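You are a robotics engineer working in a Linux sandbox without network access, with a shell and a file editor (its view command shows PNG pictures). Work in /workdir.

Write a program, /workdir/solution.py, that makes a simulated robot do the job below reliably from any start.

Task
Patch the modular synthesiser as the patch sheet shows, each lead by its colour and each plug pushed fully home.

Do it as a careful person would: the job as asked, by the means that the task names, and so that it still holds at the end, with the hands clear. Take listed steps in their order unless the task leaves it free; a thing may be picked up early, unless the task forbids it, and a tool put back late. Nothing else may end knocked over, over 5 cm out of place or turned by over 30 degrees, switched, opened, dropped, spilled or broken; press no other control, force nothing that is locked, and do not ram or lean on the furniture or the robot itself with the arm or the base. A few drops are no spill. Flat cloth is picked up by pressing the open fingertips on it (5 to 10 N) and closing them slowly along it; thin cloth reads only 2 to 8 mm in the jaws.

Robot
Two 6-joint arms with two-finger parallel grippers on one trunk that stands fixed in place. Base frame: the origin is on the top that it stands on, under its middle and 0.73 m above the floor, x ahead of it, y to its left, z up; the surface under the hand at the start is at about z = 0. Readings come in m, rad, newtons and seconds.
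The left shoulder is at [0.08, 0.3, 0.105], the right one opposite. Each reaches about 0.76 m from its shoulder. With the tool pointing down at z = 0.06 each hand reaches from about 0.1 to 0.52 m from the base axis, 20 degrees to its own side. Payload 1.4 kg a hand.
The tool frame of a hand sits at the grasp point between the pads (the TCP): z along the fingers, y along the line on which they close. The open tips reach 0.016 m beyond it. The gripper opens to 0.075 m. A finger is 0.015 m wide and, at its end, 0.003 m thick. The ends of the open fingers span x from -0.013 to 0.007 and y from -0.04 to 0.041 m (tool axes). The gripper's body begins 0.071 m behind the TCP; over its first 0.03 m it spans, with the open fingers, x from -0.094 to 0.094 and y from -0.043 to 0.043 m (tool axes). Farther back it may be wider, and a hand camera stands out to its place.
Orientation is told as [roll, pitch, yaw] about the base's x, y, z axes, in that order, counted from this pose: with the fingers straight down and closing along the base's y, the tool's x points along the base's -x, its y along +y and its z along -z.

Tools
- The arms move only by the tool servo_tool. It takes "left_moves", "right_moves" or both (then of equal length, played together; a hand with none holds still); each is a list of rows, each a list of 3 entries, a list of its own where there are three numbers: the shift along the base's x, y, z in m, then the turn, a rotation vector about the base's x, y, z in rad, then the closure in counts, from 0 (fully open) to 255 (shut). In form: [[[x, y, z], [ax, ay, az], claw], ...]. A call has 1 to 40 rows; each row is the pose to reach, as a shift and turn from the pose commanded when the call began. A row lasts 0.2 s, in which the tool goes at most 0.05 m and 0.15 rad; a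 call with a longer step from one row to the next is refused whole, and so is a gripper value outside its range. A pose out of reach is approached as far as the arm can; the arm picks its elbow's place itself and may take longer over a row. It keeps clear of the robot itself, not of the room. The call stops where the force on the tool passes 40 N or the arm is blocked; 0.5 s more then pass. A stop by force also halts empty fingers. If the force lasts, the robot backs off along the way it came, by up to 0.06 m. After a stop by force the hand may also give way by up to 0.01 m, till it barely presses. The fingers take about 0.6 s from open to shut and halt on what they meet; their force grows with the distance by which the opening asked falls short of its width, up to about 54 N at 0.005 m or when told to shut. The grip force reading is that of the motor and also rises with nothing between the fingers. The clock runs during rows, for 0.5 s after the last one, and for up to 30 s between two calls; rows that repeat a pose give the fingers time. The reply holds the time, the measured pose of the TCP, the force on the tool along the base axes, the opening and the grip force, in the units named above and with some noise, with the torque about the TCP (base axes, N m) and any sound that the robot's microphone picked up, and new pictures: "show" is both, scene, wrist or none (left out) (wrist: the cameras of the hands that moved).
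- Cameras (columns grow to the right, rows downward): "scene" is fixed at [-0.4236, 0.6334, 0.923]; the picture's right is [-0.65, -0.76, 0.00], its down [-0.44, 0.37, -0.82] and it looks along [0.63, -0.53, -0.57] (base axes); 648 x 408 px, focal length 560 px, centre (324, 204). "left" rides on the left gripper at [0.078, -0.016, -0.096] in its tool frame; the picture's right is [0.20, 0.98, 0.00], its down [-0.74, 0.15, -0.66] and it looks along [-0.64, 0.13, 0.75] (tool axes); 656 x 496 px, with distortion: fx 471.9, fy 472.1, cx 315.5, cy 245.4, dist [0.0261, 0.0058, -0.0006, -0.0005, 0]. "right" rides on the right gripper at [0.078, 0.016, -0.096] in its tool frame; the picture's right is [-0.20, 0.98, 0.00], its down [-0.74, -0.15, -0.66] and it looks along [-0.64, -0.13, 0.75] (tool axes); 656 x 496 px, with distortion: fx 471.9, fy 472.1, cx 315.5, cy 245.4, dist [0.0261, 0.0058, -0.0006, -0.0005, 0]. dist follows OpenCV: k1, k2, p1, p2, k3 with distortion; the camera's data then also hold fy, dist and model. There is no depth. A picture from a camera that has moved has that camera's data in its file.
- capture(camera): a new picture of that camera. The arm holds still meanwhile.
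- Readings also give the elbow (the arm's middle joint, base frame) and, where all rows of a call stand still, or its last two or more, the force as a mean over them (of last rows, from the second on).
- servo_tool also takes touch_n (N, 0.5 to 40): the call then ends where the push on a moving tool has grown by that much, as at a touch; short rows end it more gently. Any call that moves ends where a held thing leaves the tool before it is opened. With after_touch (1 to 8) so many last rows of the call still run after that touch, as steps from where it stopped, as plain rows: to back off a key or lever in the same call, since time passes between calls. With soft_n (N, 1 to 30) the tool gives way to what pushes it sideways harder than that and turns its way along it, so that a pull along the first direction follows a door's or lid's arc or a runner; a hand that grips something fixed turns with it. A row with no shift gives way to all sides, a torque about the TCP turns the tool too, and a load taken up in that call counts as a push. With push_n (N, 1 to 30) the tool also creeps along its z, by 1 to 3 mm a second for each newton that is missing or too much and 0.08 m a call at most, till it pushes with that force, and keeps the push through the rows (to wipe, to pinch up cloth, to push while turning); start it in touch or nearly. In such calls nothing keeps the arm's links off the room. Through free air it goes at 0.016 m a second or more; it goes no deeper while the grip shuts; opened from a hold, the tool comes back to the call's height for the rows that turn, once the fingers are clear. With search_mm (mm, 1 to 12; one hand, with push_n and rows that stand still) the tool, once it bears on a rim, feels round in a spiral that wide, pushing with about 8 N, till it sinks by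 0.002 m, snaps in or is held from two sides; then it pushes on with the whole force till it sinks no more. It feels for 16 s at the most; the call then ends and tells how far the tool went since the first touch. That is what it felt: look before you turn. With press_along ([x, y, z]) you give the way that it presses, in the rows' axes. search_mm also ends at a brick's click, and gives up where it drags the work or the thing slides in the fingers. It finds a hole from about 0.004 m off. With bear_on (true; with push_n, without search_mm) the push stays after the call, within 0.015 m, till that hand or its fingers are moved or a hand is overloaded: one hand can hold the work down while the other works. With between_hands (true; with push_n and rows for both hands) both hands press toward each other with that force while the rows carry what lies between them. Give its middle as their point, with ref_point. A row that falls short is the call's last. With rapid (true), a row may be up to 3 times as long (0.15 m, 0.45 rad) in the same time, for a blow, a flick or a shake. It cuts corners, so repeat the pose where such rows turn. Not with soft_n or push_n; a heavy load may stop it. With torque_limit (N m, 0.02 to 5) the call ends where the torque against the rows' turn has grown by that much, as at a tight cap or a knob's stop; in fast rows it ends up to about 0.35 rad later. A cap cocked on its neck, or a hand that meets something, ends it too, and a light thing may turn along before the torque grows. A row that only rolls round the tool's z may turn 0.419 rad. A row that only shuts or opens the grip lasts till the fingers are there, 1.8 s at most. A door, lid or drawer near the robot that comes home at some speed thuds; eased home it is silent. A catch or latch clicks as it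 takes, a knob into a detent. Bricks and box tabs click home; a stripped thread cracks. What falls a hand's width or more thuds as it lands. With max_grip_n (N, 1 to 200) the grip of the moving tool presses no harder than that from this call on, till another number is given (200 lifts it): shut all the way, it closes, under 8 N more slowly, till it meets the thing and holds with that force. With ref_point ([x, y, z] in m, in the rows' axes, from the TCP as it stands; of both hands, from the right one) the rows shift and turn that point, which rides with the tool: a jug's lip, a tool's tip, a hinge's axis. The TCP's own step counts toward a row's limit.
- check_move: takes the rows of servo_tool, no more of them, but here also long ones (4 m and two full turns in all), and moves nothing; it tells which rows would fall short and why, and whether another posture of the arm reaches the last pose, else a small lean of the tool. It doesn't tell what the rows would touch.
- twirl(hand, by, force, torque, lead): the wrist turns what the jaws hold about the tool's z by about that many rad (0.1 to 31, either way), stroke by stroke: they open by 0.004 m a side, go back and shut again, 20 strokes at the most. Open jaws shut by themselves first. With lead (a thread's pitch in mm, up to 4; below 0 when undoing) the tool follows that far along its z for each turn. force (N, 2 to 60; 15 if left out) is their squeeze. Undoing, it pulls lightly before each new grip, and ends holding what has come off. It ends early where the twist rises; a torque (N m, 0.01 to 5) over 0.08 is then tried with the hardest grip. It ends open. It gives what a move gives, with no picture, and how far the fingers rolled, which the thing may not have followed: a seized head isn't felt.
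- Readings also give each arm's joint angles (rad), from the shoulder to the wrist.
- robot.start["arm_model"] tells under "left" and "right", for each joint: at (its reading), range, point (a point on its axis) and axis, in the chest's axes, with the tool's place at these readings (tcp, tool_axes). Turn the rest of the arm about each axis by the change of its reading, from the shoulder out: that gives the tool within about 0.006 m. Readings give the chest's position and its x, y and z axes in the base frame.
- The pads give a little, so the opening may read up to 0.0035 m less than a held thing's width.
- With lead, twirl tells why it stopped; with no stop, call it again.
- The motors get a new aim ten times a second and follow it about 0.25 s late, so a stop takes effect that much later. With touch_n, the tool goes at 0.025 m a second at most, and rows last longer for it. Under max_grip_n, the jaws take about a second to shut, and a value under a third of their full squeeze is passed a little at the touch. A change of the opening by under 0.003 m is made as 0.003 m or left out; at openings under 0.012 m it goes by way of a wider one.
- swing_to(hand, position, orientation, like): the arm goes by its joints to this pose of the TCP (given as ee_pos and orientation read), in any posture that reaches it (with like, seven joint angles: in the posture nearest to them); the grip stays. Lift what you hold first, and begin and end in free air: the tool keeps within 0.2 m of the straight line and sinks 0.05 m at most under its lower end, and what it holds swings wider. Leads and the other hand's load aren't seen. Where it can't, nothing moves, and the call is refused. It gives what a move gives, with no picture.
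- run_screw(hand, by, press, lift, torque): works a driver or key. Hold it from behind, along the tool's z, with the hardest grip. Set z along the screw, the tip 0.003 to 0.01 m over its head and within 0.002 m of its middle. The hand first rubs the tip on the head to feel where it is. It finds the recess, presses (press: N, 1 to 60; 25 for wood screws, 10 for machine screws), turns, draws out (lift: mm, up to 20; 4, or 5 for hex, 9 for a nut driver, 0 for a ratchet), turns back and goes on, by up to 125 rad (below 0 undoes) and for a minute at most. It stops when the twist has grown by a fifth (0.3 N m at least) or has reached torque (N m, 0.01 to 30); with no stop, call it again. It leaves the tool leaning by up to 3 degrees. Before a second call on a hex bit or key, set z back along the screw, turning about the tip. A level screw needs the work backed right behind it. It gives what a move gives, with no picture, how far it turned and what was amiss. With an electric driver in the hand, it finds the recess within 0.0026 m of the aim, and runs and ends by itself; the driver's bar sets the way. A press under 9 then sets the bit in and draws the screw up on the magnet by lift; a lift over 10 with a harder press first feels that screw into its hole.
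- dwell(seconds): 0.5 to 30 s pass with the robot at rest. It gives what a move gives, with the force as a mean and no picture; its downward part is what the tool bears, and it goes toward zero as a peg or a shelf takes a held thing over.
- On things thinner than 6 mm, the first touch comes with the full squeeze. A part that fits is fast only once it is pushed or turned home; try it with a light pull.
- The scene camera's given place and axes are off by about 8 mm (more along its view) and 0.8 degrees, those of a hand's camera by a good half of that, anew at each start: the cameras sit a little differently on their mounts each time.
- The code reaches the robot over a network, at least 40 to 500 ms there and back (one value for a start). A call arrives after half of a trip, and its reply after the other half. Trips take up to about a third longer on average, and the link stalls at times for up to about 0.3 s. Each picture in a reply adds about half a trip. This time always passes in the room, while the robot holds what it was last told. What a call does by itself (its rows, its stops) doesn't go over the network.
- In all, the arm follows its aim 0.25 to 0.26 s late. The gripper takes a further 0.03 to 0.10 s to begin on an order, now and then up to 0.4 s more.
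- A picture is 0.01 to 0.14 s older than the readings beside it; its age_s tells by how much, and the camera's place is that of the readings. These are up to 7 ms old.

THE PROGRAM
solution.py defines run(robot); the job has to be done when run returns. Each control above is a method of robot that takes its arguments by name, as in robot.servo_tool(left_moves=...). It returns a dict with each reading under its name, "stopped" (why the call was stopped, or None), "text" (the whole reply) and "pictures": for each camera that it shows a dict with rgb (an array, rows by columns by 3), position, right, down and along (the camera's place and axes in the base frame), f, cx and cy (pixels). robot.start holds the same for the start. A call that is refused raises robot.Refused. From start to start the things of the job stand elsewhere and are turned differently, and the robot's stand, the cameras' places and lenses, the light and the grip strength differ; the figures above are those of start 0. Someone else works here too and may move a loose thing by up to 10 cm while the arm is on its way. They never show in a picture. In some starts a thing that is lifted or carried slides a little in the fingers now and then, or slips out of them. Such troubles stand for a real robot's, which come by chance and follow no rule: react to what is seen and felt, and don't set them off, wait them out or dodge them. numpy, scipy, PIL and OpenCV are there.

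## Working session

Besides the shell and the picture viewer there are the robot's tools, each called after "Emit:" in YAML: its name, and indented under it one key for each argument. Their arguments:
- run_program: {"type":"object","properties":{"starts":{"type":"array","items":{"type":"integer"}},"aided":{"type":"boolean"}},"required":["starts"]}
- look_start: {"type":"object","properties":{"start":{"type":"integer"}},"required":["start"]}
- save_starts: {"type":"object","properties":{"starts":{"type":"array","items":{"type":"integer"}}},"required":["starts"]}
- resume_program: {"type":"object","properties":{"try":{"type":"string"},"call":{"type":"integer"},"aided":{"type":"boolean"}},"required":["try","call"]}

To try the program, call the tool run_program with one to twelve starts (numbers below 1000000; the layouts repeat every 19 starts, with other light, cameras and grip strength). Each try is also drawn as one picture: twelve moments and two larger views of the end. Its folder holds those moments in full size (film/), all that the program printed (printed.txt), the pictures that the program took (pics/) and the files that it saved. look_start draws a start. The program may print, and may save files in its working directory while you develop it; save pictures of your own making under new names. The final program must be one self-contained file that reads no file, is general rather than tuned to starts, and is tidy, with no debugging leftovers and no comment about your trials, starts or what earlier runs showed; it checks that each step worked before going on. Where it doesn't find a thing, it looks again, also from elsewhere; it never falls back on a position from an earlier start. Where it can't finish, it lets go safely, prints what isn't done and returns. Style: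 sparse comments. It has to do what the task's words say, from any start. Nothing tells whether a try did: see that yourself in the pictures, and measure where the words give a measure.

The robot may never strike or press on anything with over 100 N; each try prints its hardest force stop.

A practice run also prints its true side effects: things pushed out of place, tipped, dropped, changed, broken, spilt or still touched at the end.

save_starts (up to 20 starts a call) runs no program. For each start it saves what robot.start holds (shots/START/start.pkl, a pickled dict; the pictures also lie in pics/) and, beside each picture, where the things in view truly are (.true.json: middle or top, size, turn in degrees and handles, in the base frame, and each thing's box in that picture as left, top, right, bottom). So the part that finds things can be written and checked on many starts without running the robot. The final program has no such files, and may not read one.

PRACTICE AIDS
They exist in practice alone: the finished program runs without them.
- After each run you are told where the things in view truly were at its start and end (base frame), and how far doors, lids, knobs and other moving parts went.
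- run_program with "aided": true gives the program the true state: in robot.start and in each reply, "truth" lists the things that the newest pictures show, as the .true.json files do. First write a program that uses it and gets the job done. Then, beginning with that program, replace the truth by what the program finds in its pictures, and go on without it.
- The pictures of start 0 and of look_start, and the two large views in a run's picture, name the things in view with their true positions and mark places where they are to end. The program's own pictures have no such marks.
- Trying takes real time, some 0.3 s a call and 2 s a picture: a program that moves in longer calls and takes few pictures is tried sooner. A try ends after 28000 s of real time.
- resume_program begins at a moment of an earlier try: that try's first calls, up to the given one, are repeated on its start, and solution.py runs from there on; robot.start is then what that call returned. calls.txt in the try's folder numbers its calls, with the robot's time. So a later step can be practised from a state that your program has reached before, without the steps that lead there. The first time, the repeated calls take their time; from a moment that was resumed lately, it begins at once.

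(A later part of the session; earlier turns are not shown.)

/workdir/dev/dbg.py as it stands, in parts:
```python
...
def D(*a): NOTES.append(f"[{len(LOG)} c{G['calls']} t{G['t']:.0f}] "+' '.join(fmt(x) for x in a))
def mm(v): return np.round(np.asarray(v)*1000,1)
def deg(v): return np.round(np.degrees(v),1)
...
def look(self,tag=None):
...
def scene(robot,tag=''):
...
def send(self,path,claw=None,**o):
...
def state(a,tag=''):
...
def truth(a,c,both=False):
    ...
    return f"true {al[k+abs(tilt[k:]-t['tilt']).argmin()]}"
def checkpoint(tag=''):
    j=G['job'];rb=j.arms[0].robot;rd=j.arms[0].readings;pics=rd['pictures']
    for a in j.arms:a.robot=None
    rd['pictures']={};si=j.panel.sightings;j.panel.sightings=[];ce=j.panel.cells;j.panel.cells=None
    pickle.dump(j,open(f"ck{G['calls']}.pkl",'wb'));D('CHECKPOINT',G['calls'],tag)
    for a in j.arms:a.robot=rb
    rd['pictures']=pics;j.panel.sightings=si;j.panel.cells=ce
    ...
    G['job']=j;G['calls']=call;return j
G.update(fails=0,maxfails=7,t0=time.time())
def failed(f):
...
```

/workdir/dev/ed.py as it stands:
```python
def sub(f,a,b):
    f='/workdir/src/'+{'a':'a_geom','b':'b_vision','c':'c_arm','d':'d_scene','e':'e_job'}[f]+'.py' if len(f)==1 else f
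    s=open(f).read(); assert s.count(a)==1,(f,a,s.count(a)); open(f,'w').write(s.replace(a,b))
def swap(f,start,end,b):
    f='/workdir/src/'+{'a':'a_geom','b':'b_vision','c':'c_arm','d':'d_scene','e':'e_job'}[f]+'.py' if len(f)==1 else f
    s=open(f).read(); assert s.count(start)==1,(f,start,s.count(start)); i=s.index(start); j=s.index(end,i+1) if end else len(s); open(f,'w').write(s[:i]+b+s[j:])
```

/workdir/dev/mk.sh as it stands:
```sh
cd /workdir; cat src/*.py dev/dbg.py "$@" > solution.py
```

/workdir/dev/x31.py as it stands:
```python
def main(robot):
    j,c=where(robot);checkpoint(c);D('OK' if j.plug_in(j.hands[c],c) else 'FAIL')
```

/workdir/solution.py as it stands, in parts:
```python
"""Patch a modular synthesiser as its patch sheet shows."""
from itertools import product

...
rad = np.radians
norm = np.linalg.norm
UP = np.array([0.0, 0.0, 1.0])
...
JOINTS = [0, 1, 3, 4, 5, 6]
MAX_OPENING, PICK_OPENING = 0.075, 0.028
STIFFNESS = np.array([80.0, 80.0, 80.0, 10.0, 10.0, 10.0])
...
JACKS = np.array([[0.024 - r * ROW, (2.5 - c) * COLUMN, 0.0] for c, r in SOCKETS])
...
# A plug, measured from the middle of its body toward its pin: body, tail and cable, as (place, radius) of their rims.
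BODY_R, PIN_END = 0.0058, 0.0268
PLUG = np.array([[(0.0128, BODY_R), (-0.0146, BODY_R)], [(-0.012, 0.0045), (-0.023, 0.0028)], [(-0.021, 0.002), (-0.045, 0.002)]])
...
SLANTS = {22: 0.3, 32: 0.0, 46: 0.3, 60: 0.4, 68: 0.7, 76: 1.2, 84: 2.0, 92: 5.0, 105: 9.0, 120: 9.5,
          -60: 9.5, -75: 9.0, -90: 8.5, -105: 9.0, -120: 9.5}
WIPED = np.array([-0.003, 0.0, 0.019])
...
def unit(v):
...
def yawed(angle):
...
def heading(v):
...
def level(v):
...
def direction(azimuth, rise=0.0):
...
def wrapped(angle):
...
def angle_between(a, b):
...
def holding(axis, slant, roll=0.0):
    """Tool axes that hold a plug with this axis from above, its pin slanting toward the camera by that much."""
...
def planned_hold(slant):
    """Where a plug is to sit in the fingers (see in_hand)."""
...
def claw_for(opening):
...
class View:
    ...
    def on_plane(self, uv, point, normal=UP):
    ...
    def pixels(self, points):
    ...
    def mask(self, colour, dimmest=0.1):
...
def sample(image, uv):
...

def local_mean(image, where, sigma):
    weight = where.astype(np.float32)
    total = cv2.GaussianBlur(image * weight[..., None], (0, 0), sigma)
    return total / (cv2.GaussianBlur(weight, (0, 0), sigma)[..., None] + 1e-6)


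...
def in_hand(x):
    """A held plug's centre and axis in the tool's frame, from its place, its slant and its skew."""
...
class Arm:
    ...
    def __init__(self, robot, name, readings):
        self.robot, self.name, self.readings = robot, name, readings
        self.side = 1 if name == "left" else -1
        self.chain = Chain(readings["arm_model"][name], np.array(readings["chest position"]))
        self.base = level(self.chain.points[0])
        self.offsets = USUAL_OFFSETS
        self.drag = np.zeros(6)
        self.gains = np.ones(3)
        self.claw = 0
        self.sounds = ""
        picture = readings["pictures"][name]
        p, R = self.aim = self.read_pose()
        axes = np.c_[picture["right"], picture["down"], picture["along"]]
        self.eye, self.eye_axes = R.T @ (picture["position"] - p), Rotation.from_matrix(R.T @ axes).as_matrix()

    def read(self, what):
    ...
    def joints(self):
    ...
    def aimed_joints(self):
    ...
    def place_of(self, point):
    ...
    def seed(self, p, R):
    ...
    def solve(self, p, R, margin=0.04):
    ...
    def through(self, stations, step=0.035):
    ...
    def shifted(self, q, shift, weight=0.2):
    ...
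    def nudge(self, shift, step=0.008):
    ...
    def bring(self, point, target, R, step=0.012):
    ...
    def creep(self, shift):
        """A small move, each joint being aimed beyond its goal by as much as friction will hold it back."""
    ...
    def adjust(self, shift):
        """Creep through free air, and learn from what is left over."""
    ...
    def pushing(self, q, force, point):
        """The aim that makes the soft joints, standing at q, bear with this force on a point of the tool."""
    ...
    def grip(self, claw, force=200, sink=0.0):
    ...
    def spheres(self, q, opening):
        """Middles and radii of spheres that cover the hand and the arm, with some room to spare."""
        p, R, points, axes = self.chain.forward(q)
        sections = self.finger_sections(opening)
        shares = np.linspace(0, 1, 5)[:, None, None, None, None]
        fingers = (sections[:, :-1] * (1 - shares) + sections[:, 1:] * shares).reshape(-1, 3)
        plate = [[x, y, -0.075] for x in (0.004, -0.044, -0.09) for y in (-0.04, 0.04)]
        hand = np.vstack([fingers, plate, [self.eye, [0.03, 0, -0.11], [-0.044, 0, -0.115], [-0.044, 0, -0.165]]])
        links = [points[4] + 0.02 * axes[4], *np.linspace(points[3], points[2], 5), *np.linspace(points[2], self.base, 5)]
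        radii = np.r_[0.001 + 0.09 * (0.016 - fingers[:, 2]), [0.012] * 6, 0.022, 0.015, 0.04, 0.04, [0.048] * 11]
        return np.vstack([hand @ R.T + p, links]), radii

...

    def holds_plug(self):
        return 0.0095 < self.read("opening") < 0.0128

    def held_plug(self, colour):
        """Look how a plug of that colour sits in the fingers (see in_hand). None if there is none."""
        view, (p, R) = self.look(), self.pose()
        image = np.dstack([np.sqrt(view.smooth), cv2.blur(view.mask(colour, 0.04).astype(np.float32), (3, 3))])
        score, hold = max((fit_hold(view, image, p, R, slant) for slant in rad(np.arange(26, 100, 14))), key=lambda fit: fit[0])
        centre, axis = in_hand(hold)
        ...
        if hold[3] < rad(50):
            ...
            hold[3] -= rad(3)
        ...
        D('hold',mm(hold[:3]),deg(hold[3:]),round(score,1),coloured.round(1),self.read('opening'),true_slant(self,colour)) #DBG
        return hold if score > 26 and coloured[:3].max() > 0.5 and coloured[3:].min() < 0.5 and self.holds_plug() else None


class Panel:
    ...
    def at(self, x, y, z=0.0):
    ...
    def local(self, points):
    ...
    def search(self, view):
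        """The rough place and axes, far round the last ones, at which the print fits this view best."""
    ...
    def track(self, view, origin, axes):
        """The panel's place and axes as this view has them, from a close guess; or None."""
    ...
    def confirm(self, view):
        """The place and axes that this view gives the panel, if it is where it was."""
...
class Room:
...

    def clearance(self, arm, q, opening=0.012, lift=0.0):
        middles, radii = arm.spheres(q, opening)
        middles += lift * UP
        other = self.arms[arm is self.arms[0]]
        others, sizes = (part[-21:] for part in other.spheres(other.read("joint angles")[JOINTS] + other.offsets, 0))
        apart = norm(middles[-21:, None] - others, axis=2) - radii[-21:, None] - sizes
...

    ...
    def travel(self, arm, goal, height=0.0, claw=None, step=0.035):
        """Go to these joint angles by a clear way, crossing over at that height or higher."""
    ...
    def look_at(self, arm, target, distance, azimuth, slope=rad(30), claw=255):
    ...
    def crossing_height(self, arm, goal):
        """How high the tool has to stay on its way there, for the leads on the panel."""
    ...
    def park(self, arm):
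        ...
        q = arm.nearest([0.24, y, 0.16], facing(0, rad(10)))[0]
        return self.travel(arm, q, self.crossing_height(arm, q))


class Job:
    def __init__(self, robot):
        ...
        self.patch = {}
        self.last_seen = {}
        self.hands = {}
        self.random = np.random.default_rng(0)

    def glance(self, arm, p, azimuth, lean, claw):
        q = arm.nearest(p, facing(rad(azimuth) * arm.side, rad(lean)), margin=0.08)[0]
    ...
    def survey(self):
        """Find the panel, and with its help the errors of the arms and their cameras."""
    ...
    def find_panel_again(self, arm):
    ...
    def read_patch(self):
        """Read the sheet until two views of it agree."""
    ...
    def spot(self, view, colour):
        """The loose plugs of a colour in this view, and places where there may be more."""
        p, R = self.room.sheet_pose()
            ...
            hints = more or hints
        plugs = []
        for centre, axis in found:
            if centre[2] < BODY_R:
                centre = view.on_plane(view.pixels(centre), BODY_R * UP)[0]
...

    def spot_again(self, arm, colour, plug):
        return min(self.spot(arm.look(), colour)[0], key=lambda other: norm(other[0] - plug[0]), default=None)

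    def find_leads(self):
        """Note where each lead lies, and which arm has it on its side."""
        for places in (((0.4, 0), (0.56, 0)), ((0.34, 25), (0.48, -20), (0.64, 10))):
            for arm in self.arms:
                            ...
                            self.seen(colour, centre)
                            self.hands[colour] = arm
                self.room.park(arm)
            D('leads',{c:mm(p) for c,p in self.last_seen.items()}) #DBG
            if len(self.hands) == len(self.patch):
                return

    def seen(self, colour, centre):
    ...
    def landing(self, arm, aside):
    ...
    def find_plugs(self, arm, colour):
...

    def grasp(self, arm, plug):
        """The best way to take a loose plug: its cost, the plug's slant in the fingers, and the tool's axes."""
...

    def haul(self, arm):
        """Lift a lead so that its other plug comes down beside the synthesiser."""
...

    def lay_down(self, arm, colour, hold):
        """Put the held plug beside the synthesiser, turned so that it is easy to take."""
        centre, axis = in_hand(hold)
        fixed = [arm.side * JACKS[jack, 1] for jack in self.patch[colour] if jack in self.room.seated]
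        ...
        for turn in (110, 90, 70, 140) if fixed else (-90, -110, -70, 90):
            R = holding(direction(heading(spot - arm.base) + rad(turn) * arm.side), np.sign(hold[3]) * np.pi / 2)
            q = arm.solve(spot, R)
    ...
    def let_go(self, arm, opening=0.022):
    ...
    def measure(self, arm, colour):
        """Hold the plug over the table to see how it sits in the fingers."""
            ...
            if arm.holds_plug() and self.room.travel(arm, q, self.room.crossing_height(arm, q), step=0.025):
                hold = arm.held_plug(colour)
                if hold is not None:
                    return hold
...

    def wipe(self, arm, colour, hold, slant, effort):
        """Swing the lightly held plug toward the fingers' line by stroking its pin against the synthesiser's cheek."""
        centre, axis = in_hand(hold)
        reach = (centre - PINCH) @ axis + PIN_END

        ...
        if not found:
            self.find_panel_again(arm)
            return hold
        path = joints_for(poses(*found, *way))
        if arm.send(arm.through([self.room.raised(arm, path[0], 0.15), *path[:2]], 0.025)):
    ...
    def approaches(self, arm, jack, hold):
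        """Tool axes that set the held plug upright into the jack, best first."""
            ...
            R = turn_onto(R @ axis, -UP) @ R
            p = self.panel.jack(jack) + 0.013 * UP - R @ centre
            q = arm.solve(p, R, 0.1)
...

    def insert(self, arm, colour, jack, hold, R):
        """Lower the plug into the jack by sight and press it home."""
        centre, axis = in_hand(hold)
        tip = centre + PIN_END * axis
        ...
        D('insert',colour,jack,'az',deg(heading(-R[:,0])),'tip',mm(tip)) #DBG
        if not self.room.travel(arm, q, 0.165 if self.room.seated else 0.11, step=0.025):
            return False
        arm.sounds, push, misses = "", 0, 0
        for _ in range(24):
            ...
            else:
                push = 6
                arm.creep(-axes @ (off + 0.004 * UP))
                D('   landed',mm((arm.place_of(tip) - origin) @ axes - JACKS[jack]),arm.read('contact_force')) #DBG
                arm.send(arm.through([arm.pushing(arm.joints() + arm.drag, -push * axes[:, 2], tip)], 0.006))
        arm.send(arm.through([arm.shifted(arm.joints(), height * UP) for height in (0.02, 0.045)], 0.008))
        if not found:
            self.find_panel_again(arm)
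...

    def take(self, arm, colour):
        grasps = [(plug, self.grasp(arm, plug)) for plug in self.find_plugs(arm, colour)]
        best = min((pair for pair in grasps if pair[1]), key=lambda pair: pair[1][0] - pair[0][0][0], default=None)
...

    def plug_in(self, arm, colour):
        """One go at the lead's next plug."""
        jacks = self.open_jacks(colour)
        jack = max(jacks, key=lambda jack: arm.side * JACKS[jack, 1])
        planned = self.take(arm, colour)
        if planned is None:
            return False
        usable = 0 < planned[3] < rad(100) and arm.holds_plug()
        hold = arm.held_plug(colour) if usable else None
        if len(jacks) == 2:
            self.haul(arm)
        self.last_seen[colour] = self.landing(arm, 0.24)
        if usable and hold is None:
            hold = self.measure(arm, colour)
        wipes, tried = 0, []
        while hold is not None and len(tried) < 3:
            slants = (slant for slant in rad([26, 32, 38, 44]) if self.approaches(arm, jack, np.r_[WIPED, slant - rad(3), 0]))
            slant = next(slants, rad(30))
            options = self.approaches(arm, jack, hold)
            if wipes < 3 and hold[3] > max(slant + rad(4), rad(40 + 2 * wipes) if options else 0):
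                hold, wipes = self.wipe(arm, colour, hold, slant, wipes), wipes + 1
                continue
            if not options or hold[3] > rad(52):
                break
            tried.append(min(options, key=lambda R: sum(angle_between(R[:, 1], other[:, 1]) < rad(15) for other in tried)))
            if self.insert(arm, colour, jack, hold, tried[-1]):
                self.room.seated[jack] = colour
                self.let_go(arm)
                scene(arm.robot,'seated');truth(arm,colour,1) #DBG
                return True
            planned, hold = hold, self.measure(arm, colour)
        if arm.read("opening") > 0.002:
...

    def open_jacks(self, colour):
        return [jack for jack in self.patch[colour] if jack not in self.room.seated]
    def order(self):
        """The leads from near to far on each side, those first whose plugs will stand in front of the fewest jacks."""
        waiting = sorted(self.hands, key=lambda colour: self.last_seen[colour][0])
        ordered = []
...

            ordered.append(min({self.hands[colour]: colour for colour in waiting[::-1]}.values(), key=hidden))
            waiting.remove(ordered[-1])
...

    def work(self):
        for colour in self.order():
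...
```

View /workdir/pics/z.png

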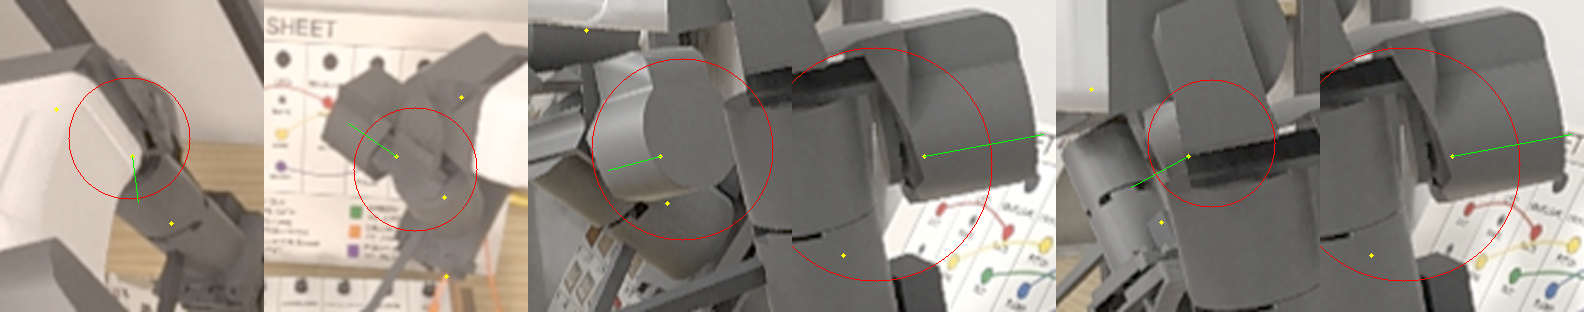

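```bash
cd /workdir; cat > /tmp/e2.py <<'E'
exec(open('/workdir/dev/ed.py').read())
sub('c','points[4] + 0.02 * axes[4]','points[4] - 0.03 * axes[4]')
sub('c','''        self.sounds = ""
        picture''','''        self.sounds = ""
        self.hold = planned_hold(np.pi / 2)
        picture''')
sub('c','''    def holds_plug(self):
        return 0.0095 < self.read("opening") < 0.0128
''','''    def holds_something(self):
        return self.claw == 255 and self.read("opening") > 0.002

    def holds_plug(self):
        return self.claw == 255 and 0.0095 < self.read("opening") < 0.0128
''')
sub('c','''Look how a plug of that colour sits in the fingers (see in_hand). None if there is none.''','''Look how a plug of that colour sits in the fingers, and keep that as hold. False if none is seen.''')
sub('c','def held_plug','def see_hold')
swap('c','        return hold if score > 26',None,'''        if score < 26 or coloured[:3].max() < 0.5 or coloured[3:].min() > 0.5 or not self.holds_plug():
            return False
        self.hold = hold
        return True
''')
sub('a','MAX_OPENING, PICK_OPENING = 0.075, 0.028','MAX_OPENING, PICK_OPENINGS = 0.075, (0.028, 0.022, 0.034)')
sub('e','''        self.hands = {}
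''','''        self.hands = {}
        self.misses = Counter()
        self.tried = []
''')
sub('a','from itertools','from collections import Counter\nfrom itertools')
sub('e','''        """The loose plugs of a colour in this view, and places where there may be more."""''','''        """The loose plugs of a colour in this view, the one with most free cable first, and places where there may be more."""''')
sub('e','''        plugs = []
        for centre, axis in found:
''','''        _, labels, stats, _ = cv2.connectedComponentsWithStats(view.mask(colour))
        free = stats[labels, cv2.CC_STAT_AREA] * (labels > 0)
        plugs = []
        for centre, axis in sorted(found, key=lambda plug: (-sample(free, view.pixels(plug[0])).round(), -plug[0][0])):
''')
swap('e','    def grasp','    def haul','''    def grasp(self, arm, plug, opening):
        """The best way to take a loose plug: its cost, the plug's slant in the fingers, and the tool's axes."""
        options, best = [], None
        for skew, roll, slant in product((0, -12, 12, -24, 24, -33, 33), range(-170, 181, 10), SLANTS):
            R = holding(yawed(rad(skew)) @ plug[1], rad(slant), rad(roll))
            if R[2, 2] < -0.5 and R[2, 0] < 0.6 and abs(R[2, 1]) < 0.78:
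                repeats = sum(norm(R - other) < 0.3 for other in self.tried)
                options.append((SLANTS[slant] + (R[2, 1] / 0.34) ** 2 + (skew / 18) ** 2 + 3 * repeats, rad(slant), R))
        for cost, slant, R in sorted(options, key=lambda option: option[0]):
            if best and cost >= best[0]:
                break
            q = arm.solve(plug[0] - R @ planned_hold(slant)[:3], R, 0.07)
            for width, penalty in ((0.012, np.inf), (opening, 3), (opening + 0.01, 1), (opening + 0.02, 0)):
                lift = 0.003 + 0.01 * min(plug[1][2], 0) + (width / 2 + 0.002) * abs(R[2, 1])
                if q is None or self.room.clearance(arm, q, width, lift) < 0:
                    break
                if cost + penalty < (best[0] if best else np.inf):
                    best = cost + penalty, slant, R
        return best

    def hover(self, arm, plug, grasp, opening, spot):
        """Go over the plug and spot it from close by. Gives the plug and the grasp as they are then, or None."""
        for leeway in (0.3, 0.6, 0.9):
            cost, slant, R = grasp
            p = plug[0] - R @ planned_hold(slant)[:3] + 0.05 * unit(UP - R[:, 2])
            q = arm.nearest(p, R, arm.seed(p, R))[0]
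            before = plug
            plug = self.room.travel(arm, q, self.room.crossing_height(arm, q), claw_for(opening)) and spot(plug)
            D('hover','x','cost',grasp[0],deg(grasp[1]),R[2].round(2),plug and (mm(self.panel.local(plug[0])),mm(plug[0]-before[0]),deg(heading(plug[1])),deg(np.arcsin(plug[1][2]))));truth(arm,G['colour'],1) #DBG
            if not plug:
                break
            if norm(plug[0] - before[0]) < 0.015 and angle_between(plug[1], before[1]) < leeway:
                turn = wrapped(heading(plug[1]) - heading(before[1])) if abs(plug[1][2]) < 0.4 else 0
                return plug, (cost, slant, yawed(np.clip(turn, -0.15, 0.15)) @ R)
            grasp = self.grasp(arm, plug, opening)
            if grasp is None:
                break
        self.tried.append(R)
        return None

    def pick(self, arm, plug, grasp, opening, spot):
        """Take up the plug under the hand."""
        arm.hold, R = planned_hold(grasp[1]), grasp[2]
        self.tried.append(R)
        middle, play = arm.hold[:3], opening / 2 - BODY_R
        sink = play * abs(R[2, 1])
        depth = 0.007 if abs(plug[1][2]) < 0.4 else 0.002
        arm.bring(middle, plug[0] + 0.016 * UP, R)
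        arm.adjust(plug[0] + 0.012 * UP - arm.place_of(middle))
        # The hand bears on the springy cable as it comes down, which may shove the plug away.
        for _ in range(4):
            arm.creep(plug[0] + (sink - depth) * UP - arm.place_of(middle))
            plug = spot(plug)
            off = plug and plug[0] - arm.place_of(middle)
            D('   low',plug and (mm(off@R),mm(off[2]),deg(np.arcsin(plug[1][2]))),arm.read('contact_force'));truth(arm,G['colour']) #DBG
            if not plug or norm(off) > 0.045 or (-0.006 < off @ plug[1] < 0.004 and abs(off @ R[:, 1]) < play and off[2] > -0.004 - sink):
                break
            arm.creep(0.5 * level(off) + (0.012 if abs(off @ R[:, 1]) > play else 0.003) * UP)
        else:
            arm.creep(plug[0] + (sink - depth) * UP - arm.place_of(middle))
        arm.grip(255, sink=sink)
        state(arm,'gripped');truth(arm,G['colour']) #DBG
        if arm.holds_something() and arm.read("opening") < 0.0128:
            arm.nudge(0.06 * unit(UP - R[:, 2]), 0.015)
            if arm.holds_something():
                return True
        self.let_go(arm, opening)
        return False

    def take_plug(self, arm, colour, opening):
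        def spot(plug):
            plug = min(self.spot(arm.look(), colour)[0], key=lambda other: norm(other[0] - plug[0]), default=None)
            if plug:
                self.seen(colour, plug[0])
            return plug

        options = []
        for rank, plug in enumerate(self.find_plugs(arm, colour)):
            self.seen(colour, plug[0])
            grasp = self.grasp(arm, plug, opening)
            options += [(grasp[0] + rank, plug, grasp)] if grasp else []
        found = options and self.hover(arm, *min(options, key=lambda option: option[0])[1:], opening, spot)
        return bool(found) and self.pick(arm, *found, opening, spot)

    def take_cable(self, arm, colour):
        """Take up a lead whose plugs can't be got at, by a stretch of its cable that lies free on the table."""
        target = level(self.last_seen.get(colour, self.landing(arm, 0.28)))
        view = self.room.look_at(arm, target, 0.22, heading(target - arm.base), rad(15))
        if not view or not view.mask(colour).any():
            return False
        points = view.on_plane(np.argwhere(view.mask(colour))[::2, ::-1], BODY_R * UP)
        for point in sorted(points[::40], key=lambda point: abs(norm(point - target) - self.random.uniform(0.04, 0.08)))[:30]:
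            near = points[norm(points - point, axis=1) < 0.017]
            _, spread, axes = np.linalg.svd((near - near.mean(0)) / np.sqrt(len(near)), full_matrices=False)
            if len(near) > 40 and spread[0] > 0.008 and spread[1] < 0.002:
                for cable in ((near.mean(0), axes[0]), (near.mean(0), -axes[0])):
                    grasp = self.grasp(arm, cable, PICK_OPENINGS[0])
                    if grasp and self.hover(arm, cable, grasp, PICK_OPENINGS[0], lambda _: cable):
                        return self.pick(arm, cable, grasp, PICK_OPENINGS[0], lambda _: None)
        return False

    def unplug(self, arm, jack):
        """Draw a plug out of its jack again."""
        colour = self.room.seated.pop(jack)
        for slant in rad([28, 36, 44]):
            arm.hold = planned_hold(slant)
            middle = arm.hold[:3]
            for R in self.approaches(arm, jack, arm.hold)[:3:2]:
                p = self.panel.jack(jack) + 0.04 * UP - R @ middle
                arrived = self.room.travel(arm, arm.nearest(p, R, arm.seed(p, R))[0], 0.18, claw_for(PICK_OPENINGS[0]))
                found = arrived and self.panel.confirm(arm.look())
                D('unplug',jack,bool(found)) #DBG
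                if found:
                    centre = found[0] + found[1] @ (JACKS[jack] + HOME_Z * UP)
                    arm.bring(middle, centre + 0.005 * UP, R)
                    arm.adjust(centre - arm.place_of(middle))
                    arm.grip(255)
                    state(arm,'gripped') #DBG
                    if arm.holds_something() and self.draw_out(arm):
                        return True
                    if arm.holds_something():
                        self.room.seated[jack] = colour
                    self.let_go(arm)
                    return False
        self.room.seated[jack] = colour
        return False

    def draw_out(self, arm):
        """Lift the held plug off the panel, pulling harder and harder if it sticks."""
        middle = arm.hold[:3]
        clear = arm.place_of(middle)[2] + 0.012
        arm.send(arm.through([arm.shifted(arm.joints(), 0.022 * UP)], 0.008))
        for force in (10, 14, 18, 22):
            if arm.place_of(middle)[2] < clear:
                arm.send(arm.through([arm.pushing(arm.joints(), force * UP, middle)], 0.006))
                D('   pull',force) #DBG
        free = arm.place_of(middle)[2] > clear
        arm.send(arm.through([arm.shifted(arm.joints(), 0.025 * free * UP)], 0.01))
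        return free

    def take(self, arm, colour):
        """Get hold of the lead: by a loose plug or, where that fails again and again, by its cable or its seated plug."""
        turn = self.misses[colour] % (len(PICK_OPENINGS) + 1)
        seated = [jack for jack in self.patch[colour] if jack in self.room.seated]
        if turn < len(PICK_OPENINGS):
            taken = self.take_plug(arm, colour, PICK_OPENINGS[turn])
        else:
            taken = self.unplug(arm, seated[0]) if seated else self.take_cable(arm, colour)
        self.misses[colour] += 1
        if taken and arm.holds_plug():
            self.misses[colour], self.tried = 0, []
        return taken

''')
swap('e','    def spot_again','    def find_leads','')
sub('a','BODY_R, PIN_END = 0.0058, 0.0268','BODY_R, PIN_END, HOME_Z = 0.0058, 0.0268, 0.012')
sub('e','def lay_down(self, arm, colour, hold):','def lay_down(self, arm, colour):')
sub('e','''easy to take."""
        centre, axis = in_hand(hold)''','''easy to take."""
        centre, axis = in_hand(arm.hold)''')
sub('e','np.sign(hold[3])','np.sign(arm.hold[3])')
swap('e','''                hold = arm.held_plug(colour)
                if hold is not None:''','    def wipe','''                if arm.see_hold(colour):
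                    return True
        return False

''')
sub('e','def wipe(self, arm, colour, hold, slant, effort):','def wipe(self, arm, colour, slant, effort):')
sub('e','''cheek."""
        centre, axis = in_hand(hold)''','''cheek."""
        hold = arm.hold
        centre, axis = in_hand(hold)''')
sub('e','''            self.find_panel_again(arm)
            return hold
''','''            return self.find_panel_again(arm)
''')
sub('e','''        hold = arm.held_plug(colour)
        return self.measure(arm, colour) if hold is None else hold''','''        return arm.see_hold(colour) or self.measure(arm, colour)''')
sub('e','self.panel.jack(jack) + 0.013 * UP - R @ centre','self.panel.jack(jack) + HOME_Z * UP - R @ centre')
sub('e','''    def insert(self, arm, colour, jack, hold, R):
        """Lower the plug into the jack by sight and press it home."""
        centre, axis = in_hand(hold)''','''    def stir(self, arm, radius):
        """Circle with the pin just over the panel, to push cables away from the jack."""
        q = arm.shifted(arm.aimed_joints(), -0.001 * UP)
        shifts = [radius * min(turn / 3, 1) * direction(turn) for turn in np.arange(0.4, 9.5, 0.4)] + [0.003 * UP]
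        arm.send(arm.through([arm.shifted(q, self.panel.R @ np.minimum(shift, [0.015, 1, 1])) for shift in shifts], 0.01))
        D('   stir') #DBG

    def insert(self, arm, jack, R, stir):
        """Lower the plug into the jack by sight and press it home."""
        colour = G['colour'] #DBG
        centre, axis = in_hand(arm.hold)''')
sub('e','''        if not self.room.travel(arm, q, 0.165 if self.room.seated else 0.11, step=0.025):
            return False
        arm.sounds''','''        crowded = any(arm.side * (JACKS[other, 1] - JACKS[jack, 1]) > -0.01 for other in self.room.seated)
        if not self.room.travel(arm, q, 0.165 if crowded else 0.11, step=0.025):
            return False
        arm.sounds''')
sub('e','''            else:
                push = 6
''','''            elif stir:
                self.stir(arm, stir)
                stir = 0
            else:
                push = 6
''')
sub('e','''        arm.send(arm.through([arm.shifted(arm.joints(), height * UP) for height in (0.02, 0.045)], 0.008))
        if not found:''','''        if not self.draw_out(arm):
            return True
        if not found:''')
swap('e','''    def take(self, arm, colour):
        grasps''','    def open_jacks','''    def plug_in(self, arm, colour):
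        """Bring what the hand has taken to the lead's next jack."""
        jacks = self.open_jacks(colour)
        jack = max(jacks, key=lambda jack: arm.side * JACKS[jack, 1])
        usable = 0 < arm.hold[3] < rad(100) and arm.holds_plug()
        known = usable and arm.see_hold(colour)
        if len(jacks) == 2:
            self.haul(arm)
        self.last_seen[colour] = self.landing(arm, 0.24)
        known = known or usable and self.measure(arm, colour)
        wipes, tried = 0, []
        while known and len(tried) < 3:
            slants = (slant for slant in rad([26, 32, 38, 44]) if self.approaches(arm, jack, np.r_[WIPED, slant - rad(3), 0]))
            slant = next(slants, rad(30))
            options = self.approaches(arm, jack, arm.hold)
            if wipes < 3 and arm.hold[3] > max(slant + rad(4), rad(40 + 2 * wipes) if options else 0):
                known, wipes = self.wipe(arm, colour, slant, wipes), wipes + 1
                continue
            if not options or arm.hold[3] > rad(52):
                break
            R = min(options, key=lambda R: sum(angle_between(R[:, 1], other[:, 1]) < rad(15) for other in tried))
            if self.insert(arm, jack, R, (0, 0.016, 0.022)[len(tried)]):
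                self.room.seated[jack] = colour
                self.let_go(arm)
                truth(arm,colour,1) #DBG
                return True
            tried.append(R)
            known = self.measure(arm, colour)
        return False

''')
swap('e','    def work(self)',None,'''    def attempt(self, arm, colour, jack=None):
        """One go at the lead's next plug, or at setting the one in that jack anew. It ends with the hand empty."""
        checkpoint(colour) #DBG
        try:
            self.room.park(self.room.other(arm))
            if (self.take(arm, colour) if jack is None else self.unplug(arm, jack)) and self.plug_in(arm, colour):
                failed(False) #DBG
                return True
        except (arm.robot.Refused, ValueError, cv2.error) as error:
            print(f"A go at the {colour} lead broke off: {error}")
            D('ERROR',traceback.format_exc()) #DBG
        if arm.holds_something():
            self.lay_down(arm, colour)
        self.find_panel_again(arm)
        failed(True) #DBG
        return False

    def hand_for(self, colour):
        """The arm on whose side the lead lies; now and then the other one if it isn't found there."""
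        aside = self.panel.local(self.last_seen[colour])[1] if colour in self.last_seen else 0
        return self.arms[bool(aside < 0) != (self.misses[colour] % 8 == 5)]

    def inspect(self):
        """The jacks in which no plug of the right colour can be seen standing fully home."""
        doubtful = set(self.room.seated)
        for azimuths in ((-30, -65), (0, -90, 25, -45)):
            for arm, azimuth in product(self.arms, azimuths):
                if doubtful:
                    self.room.park(self.room.other(arm))
                    nearest = sorted(doubtful, key=lambda jack: -arm.side * JACKS[jack, 1])[:(len(doubtful) + 1) // 2]
                    view = self.room.look_at(arm, self.panel.at(*JACKS[nearest].mean(0)), 0.25, rad(azimuth) * arm.side, rad(42))
                    found = view and (self.panel.confirm(view) or self.panel.track(view, *self.panel.search(view)))
                    if found:
                        doubtful -= {jack for jack in doubtful if stands_home(view, self.room.seated[jack], found[0] + found[1] @ JACKS[jack])}
                    D('inspect',bool(found),doubtful) #DBG
        return doubtful

    def work(self):
        for _ in range(5):
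            for colour in self.order():
                failures = 0
                while self.open_jacks(colour) and failures < 6:
                    failures += not self.attempt(self.hand_for(colour), colour)
            self.doubtful = self.inspect()
            if not self.doubtful - self.redone and not self.order():
                return
            for jack in self.doubtful - self.redone:
                if self.attempt(self.arms[bool(JACKS[jack, 1] < 0)], self.room.seated[jack], jack):
                    self.redone.add(jack)

    def finish(self):
        for arm in self.arms:
            if arm.holds_something():
                self.let_go(arm)
            self.room.park(arm)
        if not self.patch:
            print("Not done: the synthesiser or its patch sheet wasn't made out, so nothing is patched.")
        for colour, jacks in self.patch.items():
            if self.open_jacks(colour):
                print(f"Not done: {len(self.open_jacks(colour))} plug(s) of the {colour} lead.")
            if self.doubtful & set(jacks):
                print(f"Not sure: a plug of the {colour} lead couldn't be seen standing home.")
        scene(self.arms[0].robot,'end');print(len(self.room.seated),'seated;',G['fails'],'fails') #DBG


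def run(robot):
    job = Job(robot)
    try:
        if any(job.survey() for _ in range(3)) and job.read_patch():
            job.find_leads()
            job.work()
    finally:
        job.finish()
''')
sub('e','''        self.tried = []
        self.random''','''        self.tried = []
        self.doubtful, self.redone = set(), set()
        self.random''')
sub('e','''        self.hands = {}
''','')
sub('e','''                            self.hands[colour] = arm
''','')
sub('e','if len(self.hands) == len','if len(self.last_seen) == len')
sub('e','''        """Note where each lead lies, and which arm has it on its side."""
''','')
sub('e','''waiting = sorted(self.hands, key=lambda colour: self.last_seen[colour][0])''','''waiting = sorted(filter(self.open_jacks, self.patch), key=lambda colour: self.last_seen.get(colour, [1])[0])''')
sub('e','{self.hands[colour]: colour','{self.hand_for(colour): colour')
sub('e','"""The leads from near','"""The unfinished leads from near')
sub('d','''        other = self.arms[arm is self.arms[0]]
''','''        other = self.other(arm)
''')
sub('d','''    def clearance(self''','''    def other(self, arm):
        return self.arms[arm is self.arms[0]]

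    def clearance(self''')
sub('d','''        return self.travel(arm, q, self.crossing_height(arm, q))
''','''        return abs(q - arm.joints()).max() < 0.1 or self.travel(arm, q, self.crossing_height(arm, q))
''')
sub('b','def local_mean','''def stands_home(view, colour, jack):
    """Whether a plug of that colour stands on the jack at that place with no gap under its body."""
    sight = view.p - jack
    foot = [BODY_R * direction(heading(sight) + turn) + 0.0035 * UP for turn in (-0.4, 0, 0.4)]
    flanks = [0.0035 * direction(heading(sight) + turn) + z * UP for turn in (-np.pi / 2, np.pi / 2) for z in (0.006, 0.02)]
    uv = view.pixels(jack + np.array(foot + flanks))
    return angle_between(sight, UP) > rad(28) and sample(view.mask(colour, 0.06), uv).min() > 0.5


def local_mean''')
f='/workdir/dev/dbg.py'
sub(f,"def checkpoint(tag=''):\n","def checkpoint(tag=''):\n    G['colour']=tag\n")
sub(f,"maxfails=7","maxfails=12")
sub('/workdir/dev/x31.py',"checkpoint(c);D('OK' if j.plug_in(j.hands[c],c) else 'FAIL')","j.attempt(j.hand_for(c),c)")
E
python3 /tmp/e2.py; sh dev/mk.sh; python3 -c "
import ast;ast.parse(open('/workdir/solution.py').read())"; python3 -m pyflakes solution.py 2>&1 | head; grep -n "PICK_OPENING\b\|held_plug\|spot_again\|self.hands" solution.py
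```

```text
python3.13: No module named pyflakes
```

Emit:
run_program:
  starts: [30,36,21,22,25,28]
  aided: true

```text
start 30: the program ran to its end; ended at 1428 s after 884 calls; force stops 4, the hardest at 49 N; side effects: synth green lead is still touched; picture: runs/028_start30/film.png
truly, at the start (base frame, m): red patch lead middle [0.419, 0.455, 0.004]; red patch plug middle [0.402, 0.353, 0.007], turned -177.0 degrees; red patch plug middle [0.439, 0.356, 0.006], turned 180.0 degrees; yellow patch lead middle [0.485, -0.376, 0.003]; yellow patch plug middle [0.503, -0.275, 0.006], turned 158.0 degrees; yellow patch plug middle [0.542, -0.291, 0.006], turned 158.0 degrees; blue patch lead middle [0.413, -0.375, 0.003]; blue patch plug middle [0.415, -0.272, 0.006], turned 167.0 degrees; blue patch plug middle [0.456, -0.282, 0.006], turned 167.0 degrees; green patch lead middle [0.368, 0.392, 0.005]; green patch plug middle [0.322, 0.299, 0.006], turned 166.0 degrees; green patch plug middle [0.363, 0.291, 0.006], turned 164.0 degrees; orange patch lead middle [0.332, -0.356, 0.003]; orange patch plug middle [0.32, -0.254, 0.006], turned 175.0 degrees; orange patch plug middle [0.362, -0.258, 0.006], turned 175.0 degrees; purple patch lead middle [0.486, 0.395, 0.003]
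truly, at the end (base frame, m): red patch lead middle [0.245, -0.225, 0.101]; red patch plug middle [0.21, -0.259, 0.062], turned 60.0 degrees; red patch plug middle [0.198, -0.156, 0.062], turned 102.0 degrees; yellow patch lead middle [0.196, -0.248, 0.077]; yellow patch plug middle [0.167, -0.211, 0.061], turned -98.0 degrees; yellow patch plug middle [0.206, -0.346, 0.06], turned -76.0 degrees; blue patch lead middle [0.208, -0.295, 0.08]; blue patch plug middle [0.179, -0.315, 0.061], turned -116.0 degrees; blue patch plug middle [0.222, -0.362, 0.062], turned -120.0 degrees; green patch lead middle [0.273, -0.584, 0.091]; green patch plug middle [0.277, -0.602, 0.037], turned -139.0 degrees; green patch plug middle [0.304, -0.632, 0.038], turned 174.0 degrees; orange patch lead middle [0.194, -0.434, 0.072]; orange patch plug middle [0.148, -0.371, 0.061], turned -43.0 degrees; orange patch plug middle [0.227, -0.414, 0.062], turned -117.0 degrees; purple patch lead middle [0.162, -0.462, 0.033]
Not done: 1 plug(s) of the yellow lead.
Not sure: a plug of the yellow lead couldn't be seen standing home.
Not done: 1 plug(s) of the purple lead.
Not sure: a plug of the purple lead couldn't be seen standing home.
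10 seated; 12 fails
gave up {13: 'orange', 12: 'orange', 10: 'blue', 8: 'blue', 3: 'yellow', 6: 'green', 14: 'green', 0: 'red', 5: 'red', 4: 'purple'}

start 36: the program ran to its end; ended at 1380 s after 954 calls; force stops 0; side effects: none; picture: runs/028_start36/film.png
truly, at the start (base frame, m): red patch lead middle [0.498, 0.459, 0.003]; red patch plug middle [0.492, 0.358, 0.006], turned -168.0 degrees; red patch plug middle [0.534, 0.362, 0.006], turned -170.0 degrees; yellow patch lead middle [0.644, -0.361, 0.003]; yellow patch plug middle [0.621, -0.261, 0.006], turned -179.0 degrees; yellow patch plug middle [0.663, -0.26, 0.006], turned -179.0 degrees; blue patch lead middle [0.559, -0.347, 0.003]; blue patch plug middle [0.54, -0.247, 0.006], turned 179.0 degrees; blue patch plug middle [0.582, -0.247, 0.006], turned 179.0 degrees; green patch lead middle [0.462, 0.389, 0.004]; green patch plug middle [0.438, 0.288, 0.006], turned 176.0 degrees; green patch plug middle [0.477, 0.289, 0.006], turned 178.0 degrees; orange patch lead middle [0.446, -0.352, 0.003]; orange patch plug middle [0.427, -0.252, 0.006], turned 179.0 degrees; orange patch plug middle [0.469, -0.253, 0.006], turned 179.0 degrees; purple patch lead middle [0.569, 0.383, 0.003]
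truly, at the end (base frame, m): red patch lead middle [0.298, -0.038, 0.093]; red patch plug middle [0.315, -0.053, 0.063], turned -36.0 degrees; yellow patch lead middle [0.192, -0.235, 0.036]; yellow patch plug middle [0.26, -0.254, 0.032], turned 94.0 degrees; yellow patch plug middle [0.193, -0.344, 0.006], turned 20.0 degrees; blue patch lead middle [0.28, -0.19, 0.069]; blue patch plug middle [0.277, -0.103, 0.064], turned -126.0 degrees; blue patch plug middle [0.249, -0.16, 0.058], turned 161.0 degrees; green patch lead middle [0.259, -0.137, 0.117]; green patch plug middle [0.278, -0.051, 0.063], turned 120.0 degrees; green patch plug middle [0.272, -0.207, 0.063], turned -72.0 degrees; orange patch lead middle [0.273, -0.227, 0.077]; orange patch plug middle [0.309, -0.209, 0.063], turned -113.0 degrees; orange patch plug middle [0.237, -0.154, 0.063], turned 139.0 degrees; purple patch lead middle [0.301, -0.082, 0.091]; purple patch plug middle [0.275, -0.155, 0.063], turned -110.0 degrees
Not done: 2 plug(s) of the yellow lead.
Not done: 1 plug(s) of the blue lead.
Not sure: a plug of the blue lead couldn't be seen standing home.
9 seated; 12 fails
gave up {13: 'orange', 12: 'orange', 8: 'blue', 6: 'green', 14: 'green', 0: 'red', 5: 'red', 4: 'purple', 11: 'purple'}

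start 21: the program ran to its end; ended at 1037 s after 533 calls; force stops 0; side effects: none; picture: runs/028_start21/film.png
truly, at the start (base frame, m): red patch lead middle [0.421, 0.352, 0.003]; red patch plug middle [0.402, 0.251, 0.006], turned -179.0 degrees; red patch plug middle [0.444, 0.252, 0.006], turned -179.0 degrees; yellow patch lead middle [0.534, -0.461, 0.003]; yellow patch plug middle [0.496, -0.366, 0.006], turned -170.0 degrees; yellow patch plug middle [0.537, -0.359, 0.006], turned -170.0 degrees; blue patch lead middle [0.453, -0.415, 0.003]; blue patch plug middle [0.41, -0.322, 0.006], turned -167.0 degrees; blue patch plug middle [0.451, -0.312, 0.006], turned -167.0 degrees; green patch lead middle [0.329, 0.35, 0.003]; green patch plug middle [0.326, 0.247, 0.006], turned -170.0 degrees; green patch plug middle [0.367, 0.255, 0.006], turned -170.0 degrees; orange patch lead middle [0.353, -0.389, 0.003]; orange patch plug middle [0.332, -0.289, 0.006], turned 180.0 degrees; orange patch plug middle [0.374, -0.289, 0.006], turned -180.0 degrees; purple patch lead middle [0.558, 0.387, 0.003]
truly, at the end (base frame, m): red patch lead middle [0.421, 0.352, 0.003]; red patch plug middle [0.402, 0.251, 0.006], turned -179.0 degrees; red patch plug middle [0.444, 0.252, 0.006], turned -179.0 degrees; yellow patch lead middle [0.299, -0.028, 0.046]; yellow patch plug middle [0.321, -0.138, 0.007], turned 1.0 degrees; yellow patch plug middle [0.239, -0.055, 0.063], turned -69.0 degrees; blue patch lead middle [0.273, -0.08, 0.055]; blue patch plug middle [0.201, -0.057, 0.063], turned -152.0 degrees; green patch lead middle [0.329, 0.35, 0.003]; green patch plug middle [0.326, 0.247, 0.006], turned -170.0 degrees; green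 patch plug middle [0.367, 0.255, 0.006], turned -170.0 degrees; orange patch lead middle [0.1, -0.112, 0.068]; orange patch plug middle [0.119, -0.206, 0.014], turned 173.0 degrees; orange patch plug middle [0.167, -0.111, 0.064], turned -157.0 degrees; purple patch lead middle [0.558, 0.387, 0.003]; purple patch plug middle [0.5, 0.309, 0.006], turned 145.0 degrees
Not done: 2 plug(s) of the red lead.
Not done: 1 plug(s) of the yellow lead.
Not done: 2 plug(s) of the purple lead.
Not done: 2 plug(s) of the green lead.
Not done: 1 plug(s) of the blue lead.
4 seated; 12 fails
gave up {13: 'orange', 12: 'orange', 8: 'blue', 7: 'yellow'}

start 22: the program ran to its end; ended at 1379 s after 687 calls; force stops 0; side effects: none; picture: runs/028_start22/film.png
truly, at the start (base frame, m): red patch lead middle [0.449, 0.485, 0.003]; red patch plug middle [0.461, 0.383, 0.006], turned -162.0 degrees; red patch plug middle [0.501, 0.396, 0.006], turned -162.0 degrees; yellow patch lead middle [0.548, -0.285, 0.003]; yellow patch plug middle [0.554, -0.182, 0.006], turned 166.0 degrees; yellow patch plug middle [0.593, -0.193, 0.006], turned 166.0 degrees; blue patch lead middle [0.517, -0.33, 0.005]; blue patch plug middle [0.468, -0.238, 0.006], turned -161.0 degrees; blue patch plug middle [0.513, -0.229, 0.006], turned -167.0 degrees; green patch lead middle [0.38, 0.448, 0.003]; green patch plug middle [0.37, 0.346, 0.006], turned -173.0 degrees; green patch plug middle [0.412, 0.351, 0.006], turned -173.0 degrees; orange patch lead middle [0.377, -0.319, 0.003]; orange patch plug middle [0.37, -0.217, 0.006], turned 172.0 degrees; orange patch plug middle [0.412, -0.223, 0.006], turned 172.0 degrees; purple patch lead middle [0.561, 0.444, 0.003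]
truly, at the end (base frame, m): red patch lead middle [0.3, 0.059, 0.086]; red patch plug middle [0.311, 0.046, 0.063], turned -35.0 degrees; red patch plug middle [0.313, 0.15, 0.063], turned 131.0 degrees; yellow patch lead middle [0.382, 0.028, 0.089]; yellow patch plug middle [0.309, -0.006, 0.063], turned -66.0 degrees; blue patch lead middle [0.339, -0.032, 0.088]; blue patch plug middle [0.308, -0.058, 0.064], turned -105.0 degrees; blue patch plug middle [0.311, -0.081, 0.059], turned -149.0 degrees; green patch lead middle [0.271, -0.063, 0.094]; green patch plug middle [0.274, 0.047, 0.063], turned 119.0 degrees; green patch plug middle [0.269, -0.109, 0.063], turned 104.0 degrees; orange patch lead middle [0.272, -0.127, 0.076]; orange patch plug middle [0.306, -0.11, 0.063], turned -110.0 degrees; orange patch plug middle [0.234, -0.056, 0.063], turned 147.0 degrees; purple patch lead middle [0.282, 0.18, 0.076]; purple patch plug middle [0.28, 0.272, 0.009], turned 33.0 degrees
Not done: 1 plug(s) of the yellow lead.
Not done: 1 plug(s) of the purple lead.
10 seated; 12 fails
gave up {13: 'orange', 12: 'orange', 6: 'green', 14: 'green', 0: 'red', 5: 'red', 10: 'blue', 8: 'blue', 7: 'yellow', 4: 'purple'}

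start 25: the program ran to its end; ended at 1637 s after 920 calls; force stops 1, the hardest at 40 N; side effects: none; picture: runs/028_start25/film.png
truly, at the start (base frame, m): red patch lead middle [0.572, 0.397, 0.003]; red patch plug middle [0.557, 0.296, 0.006], turned -176.0 degrees; red patch plug middle [0.599, 0.299, 0.006], turned -176.0 degrees; yellow patch lead middle [0.691, -0.406, 0.003]; yellow patch plug middle [0.645, -0.315, 0.006], turned -165.0 degrees; yellow patch plug middle [0.685, -0.304, 0.006], turned -165.0 degrees; blue patch lead middle [0.583, -0.387, 0.003]; blue patch plug middle [0.555, -0.288, 0.006], turned -176.0 degrees; blue patch plug middle [0.597, -0.285, 0.006], turned -176.0 degrees; green patch lead middle [0.511, 0.4, 0.003]; green patch plug middle [0.479, 0.302, 0.006], turned 173.0 degrees; green patch plug middle [0.52, 0.298, 0.006], turned 173.0 degrees; orange patch lead middle [0.503, -0.339, 0.003]; orange patch plug middle [0.482, -0.239, 0.006], turned 180.0 degrees; orange patch plug middle [0.524, -0.239, 0.006], turned -180.0 degrees; purple patch lead middle [0.647, 0.396, 0.003]
truly, at the end (base frame, m): red patch lead middle [0.378, 0.072, 0.076]; red patch plug middle [0.37, 0.021, 0.063], turned -85.0 degrees; red patch plug middle [0.372, 0.125, 0.063], turned 134.0 degrees; yellow patch lead middle [0.389, 0.052, 0.089]; yellow patch plug middle [0.334, 0.074, 0.063], turned -106.0 degrees; yellow patch plug middle [0.369, -0.031, 0.063], turned -138.0 degrees; blue patch lead middle [0.385, -0.035, 0.103]; blue patch plug middle [0.368, -0.083, 0.063], turned -105.0 degrees; blue patch plug middle [0.332, -0.03, 0.063], turned 149.0 degrees; green patch lead middle [0.319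, -0.083, 0.093]; green patch plug middle [0.354, -0.094, 0.073], turned -82.0 degrees; green patch plug middle [0.33, -0.134, 0.063], turned -176.0 degrees; orange patch lead middle [0.346, -0.1, 0.096]; orange patch plug middle [0.367, -0.135, 0.063], turned -126.0 degrees; orange patch plug middle [0.294, -0.082, 0.063], turned 163.0 degrees; purple patch lead middle [0.29, -0.038, 0.101]
truly, parts that move: cooler swing button slides from 0 (shut) to 1 (open) mm: -0 at the start, -0 to -0 on the way, -0 at the end; seventh cooler louvre turns from 0 (shut) to 35 (open) degrees: 0 at the start, 0 to 0 on the way, 0 at the end; cooler cool button slides from 0 (shut) to 1 (open) mm: -0 at the start, -0 to -0 on the way, -0 at the end
Not done: 1 plug(s) of the green lead.
Not sure: a plug of the green lead couldn't be seen standing home.
11 seated; 12 fails
gave up {13: 'orange', 12: 'orange', 0: 'red', 5: 'red', 10: 'blue', 8: 'blue', 7: 'yellow', 3: 'yellow', 4: 'purple', 11: 'purple', 14: 'green'}

start 28: the program ran to its end; ended at 934 s after 593 calls; force stops 0; side effects: none; picture: runs/028_start28/film.png
truly, at the start (base frame, m): red patch lead middle [0.552, 0.393, 0.003]; red patch plug middle [0.518, 0.302, 0.006], turned 159.0 degrees; red patch plug middle [0.557, 0.287, 0.006], turned 159.0 degrees; yellow patch lead middle [0.597, -0.347, 0.003]; yellow patch plug middle [0.603, -0.245, 0.006], turned 165.0 degrees; yellow patch plug middle [0.644, -0.256, 0.006], turned 165.0 degrees; blue patch lead middle [0.524, -0.392, 0.003]; blue patch plug middle [0.502, -0.292, 0.006], turned -179.0 degrees; blue patch plug middle [0.544, -0.292, 0.006], turned -179.0 degrees; green patch lead middle [0.424, 0.384, 0.003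]; green patch plug middle [0.429, 0.282, 0.006], turned -166.0 degrees; green patch plug middle [0.469, 0.292, 0.006], turned -166.0 degrees; orange patch lead middle [0.418, -0.353, 0.003]; orange patch plug middle [0.426, -0.251, 0.006], turned 164.0 degrees; orange patch plug middle [0.466, -0.262, 0.006], turned 164.0 degrees; purple patch lead middle [0.6, 0.46, 0.003]
truly, at the end (base frame, m): red patch lead middle [0.371, 0.095, 0.091]; red patch plug middle [0.327, 0.16, 0.063], turned 99.0 degrees; red patch plug middle [0.332, 0.056, 0.063], turned 104.0 degrees; yellow patch lead middle [0.33, 0.09, 0.087]; yellow patch plug middle [0.292, 0.106, 0.063], turned -96.0 degrees; yellow patch plug middle [0.334, 0.004, 0.063], turned -100.0 degrees; blue patch lead middle [0.357, 0.009, 0.08]; blue patch plug middle [0.297, 0.003, 0.063], turned -112.0 degrees; blue patch plug middle [0.336, -0.048, 0.063], turned -107.0 degrees; green patch lead middle [0.307, -0.054, 0.084]; green patch plug middle [0.302, -0.101, 0.063], turned 96.0 degrees; green patch plug middle [0.295, 0.055, 0.063], turned 108.0 degrees; orange patch lead middle [0.328, -0.038, 0.097]; orange patch plug middle [0.339, -0.099, 0.063], turned -105.0 degrees; orange patch plug middle [0.262, -0.051, 0.063], turned 136.0 degrees; purple patch lead middle [0.315, 0.021, 0.106]
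12 seated; 1 fails
```

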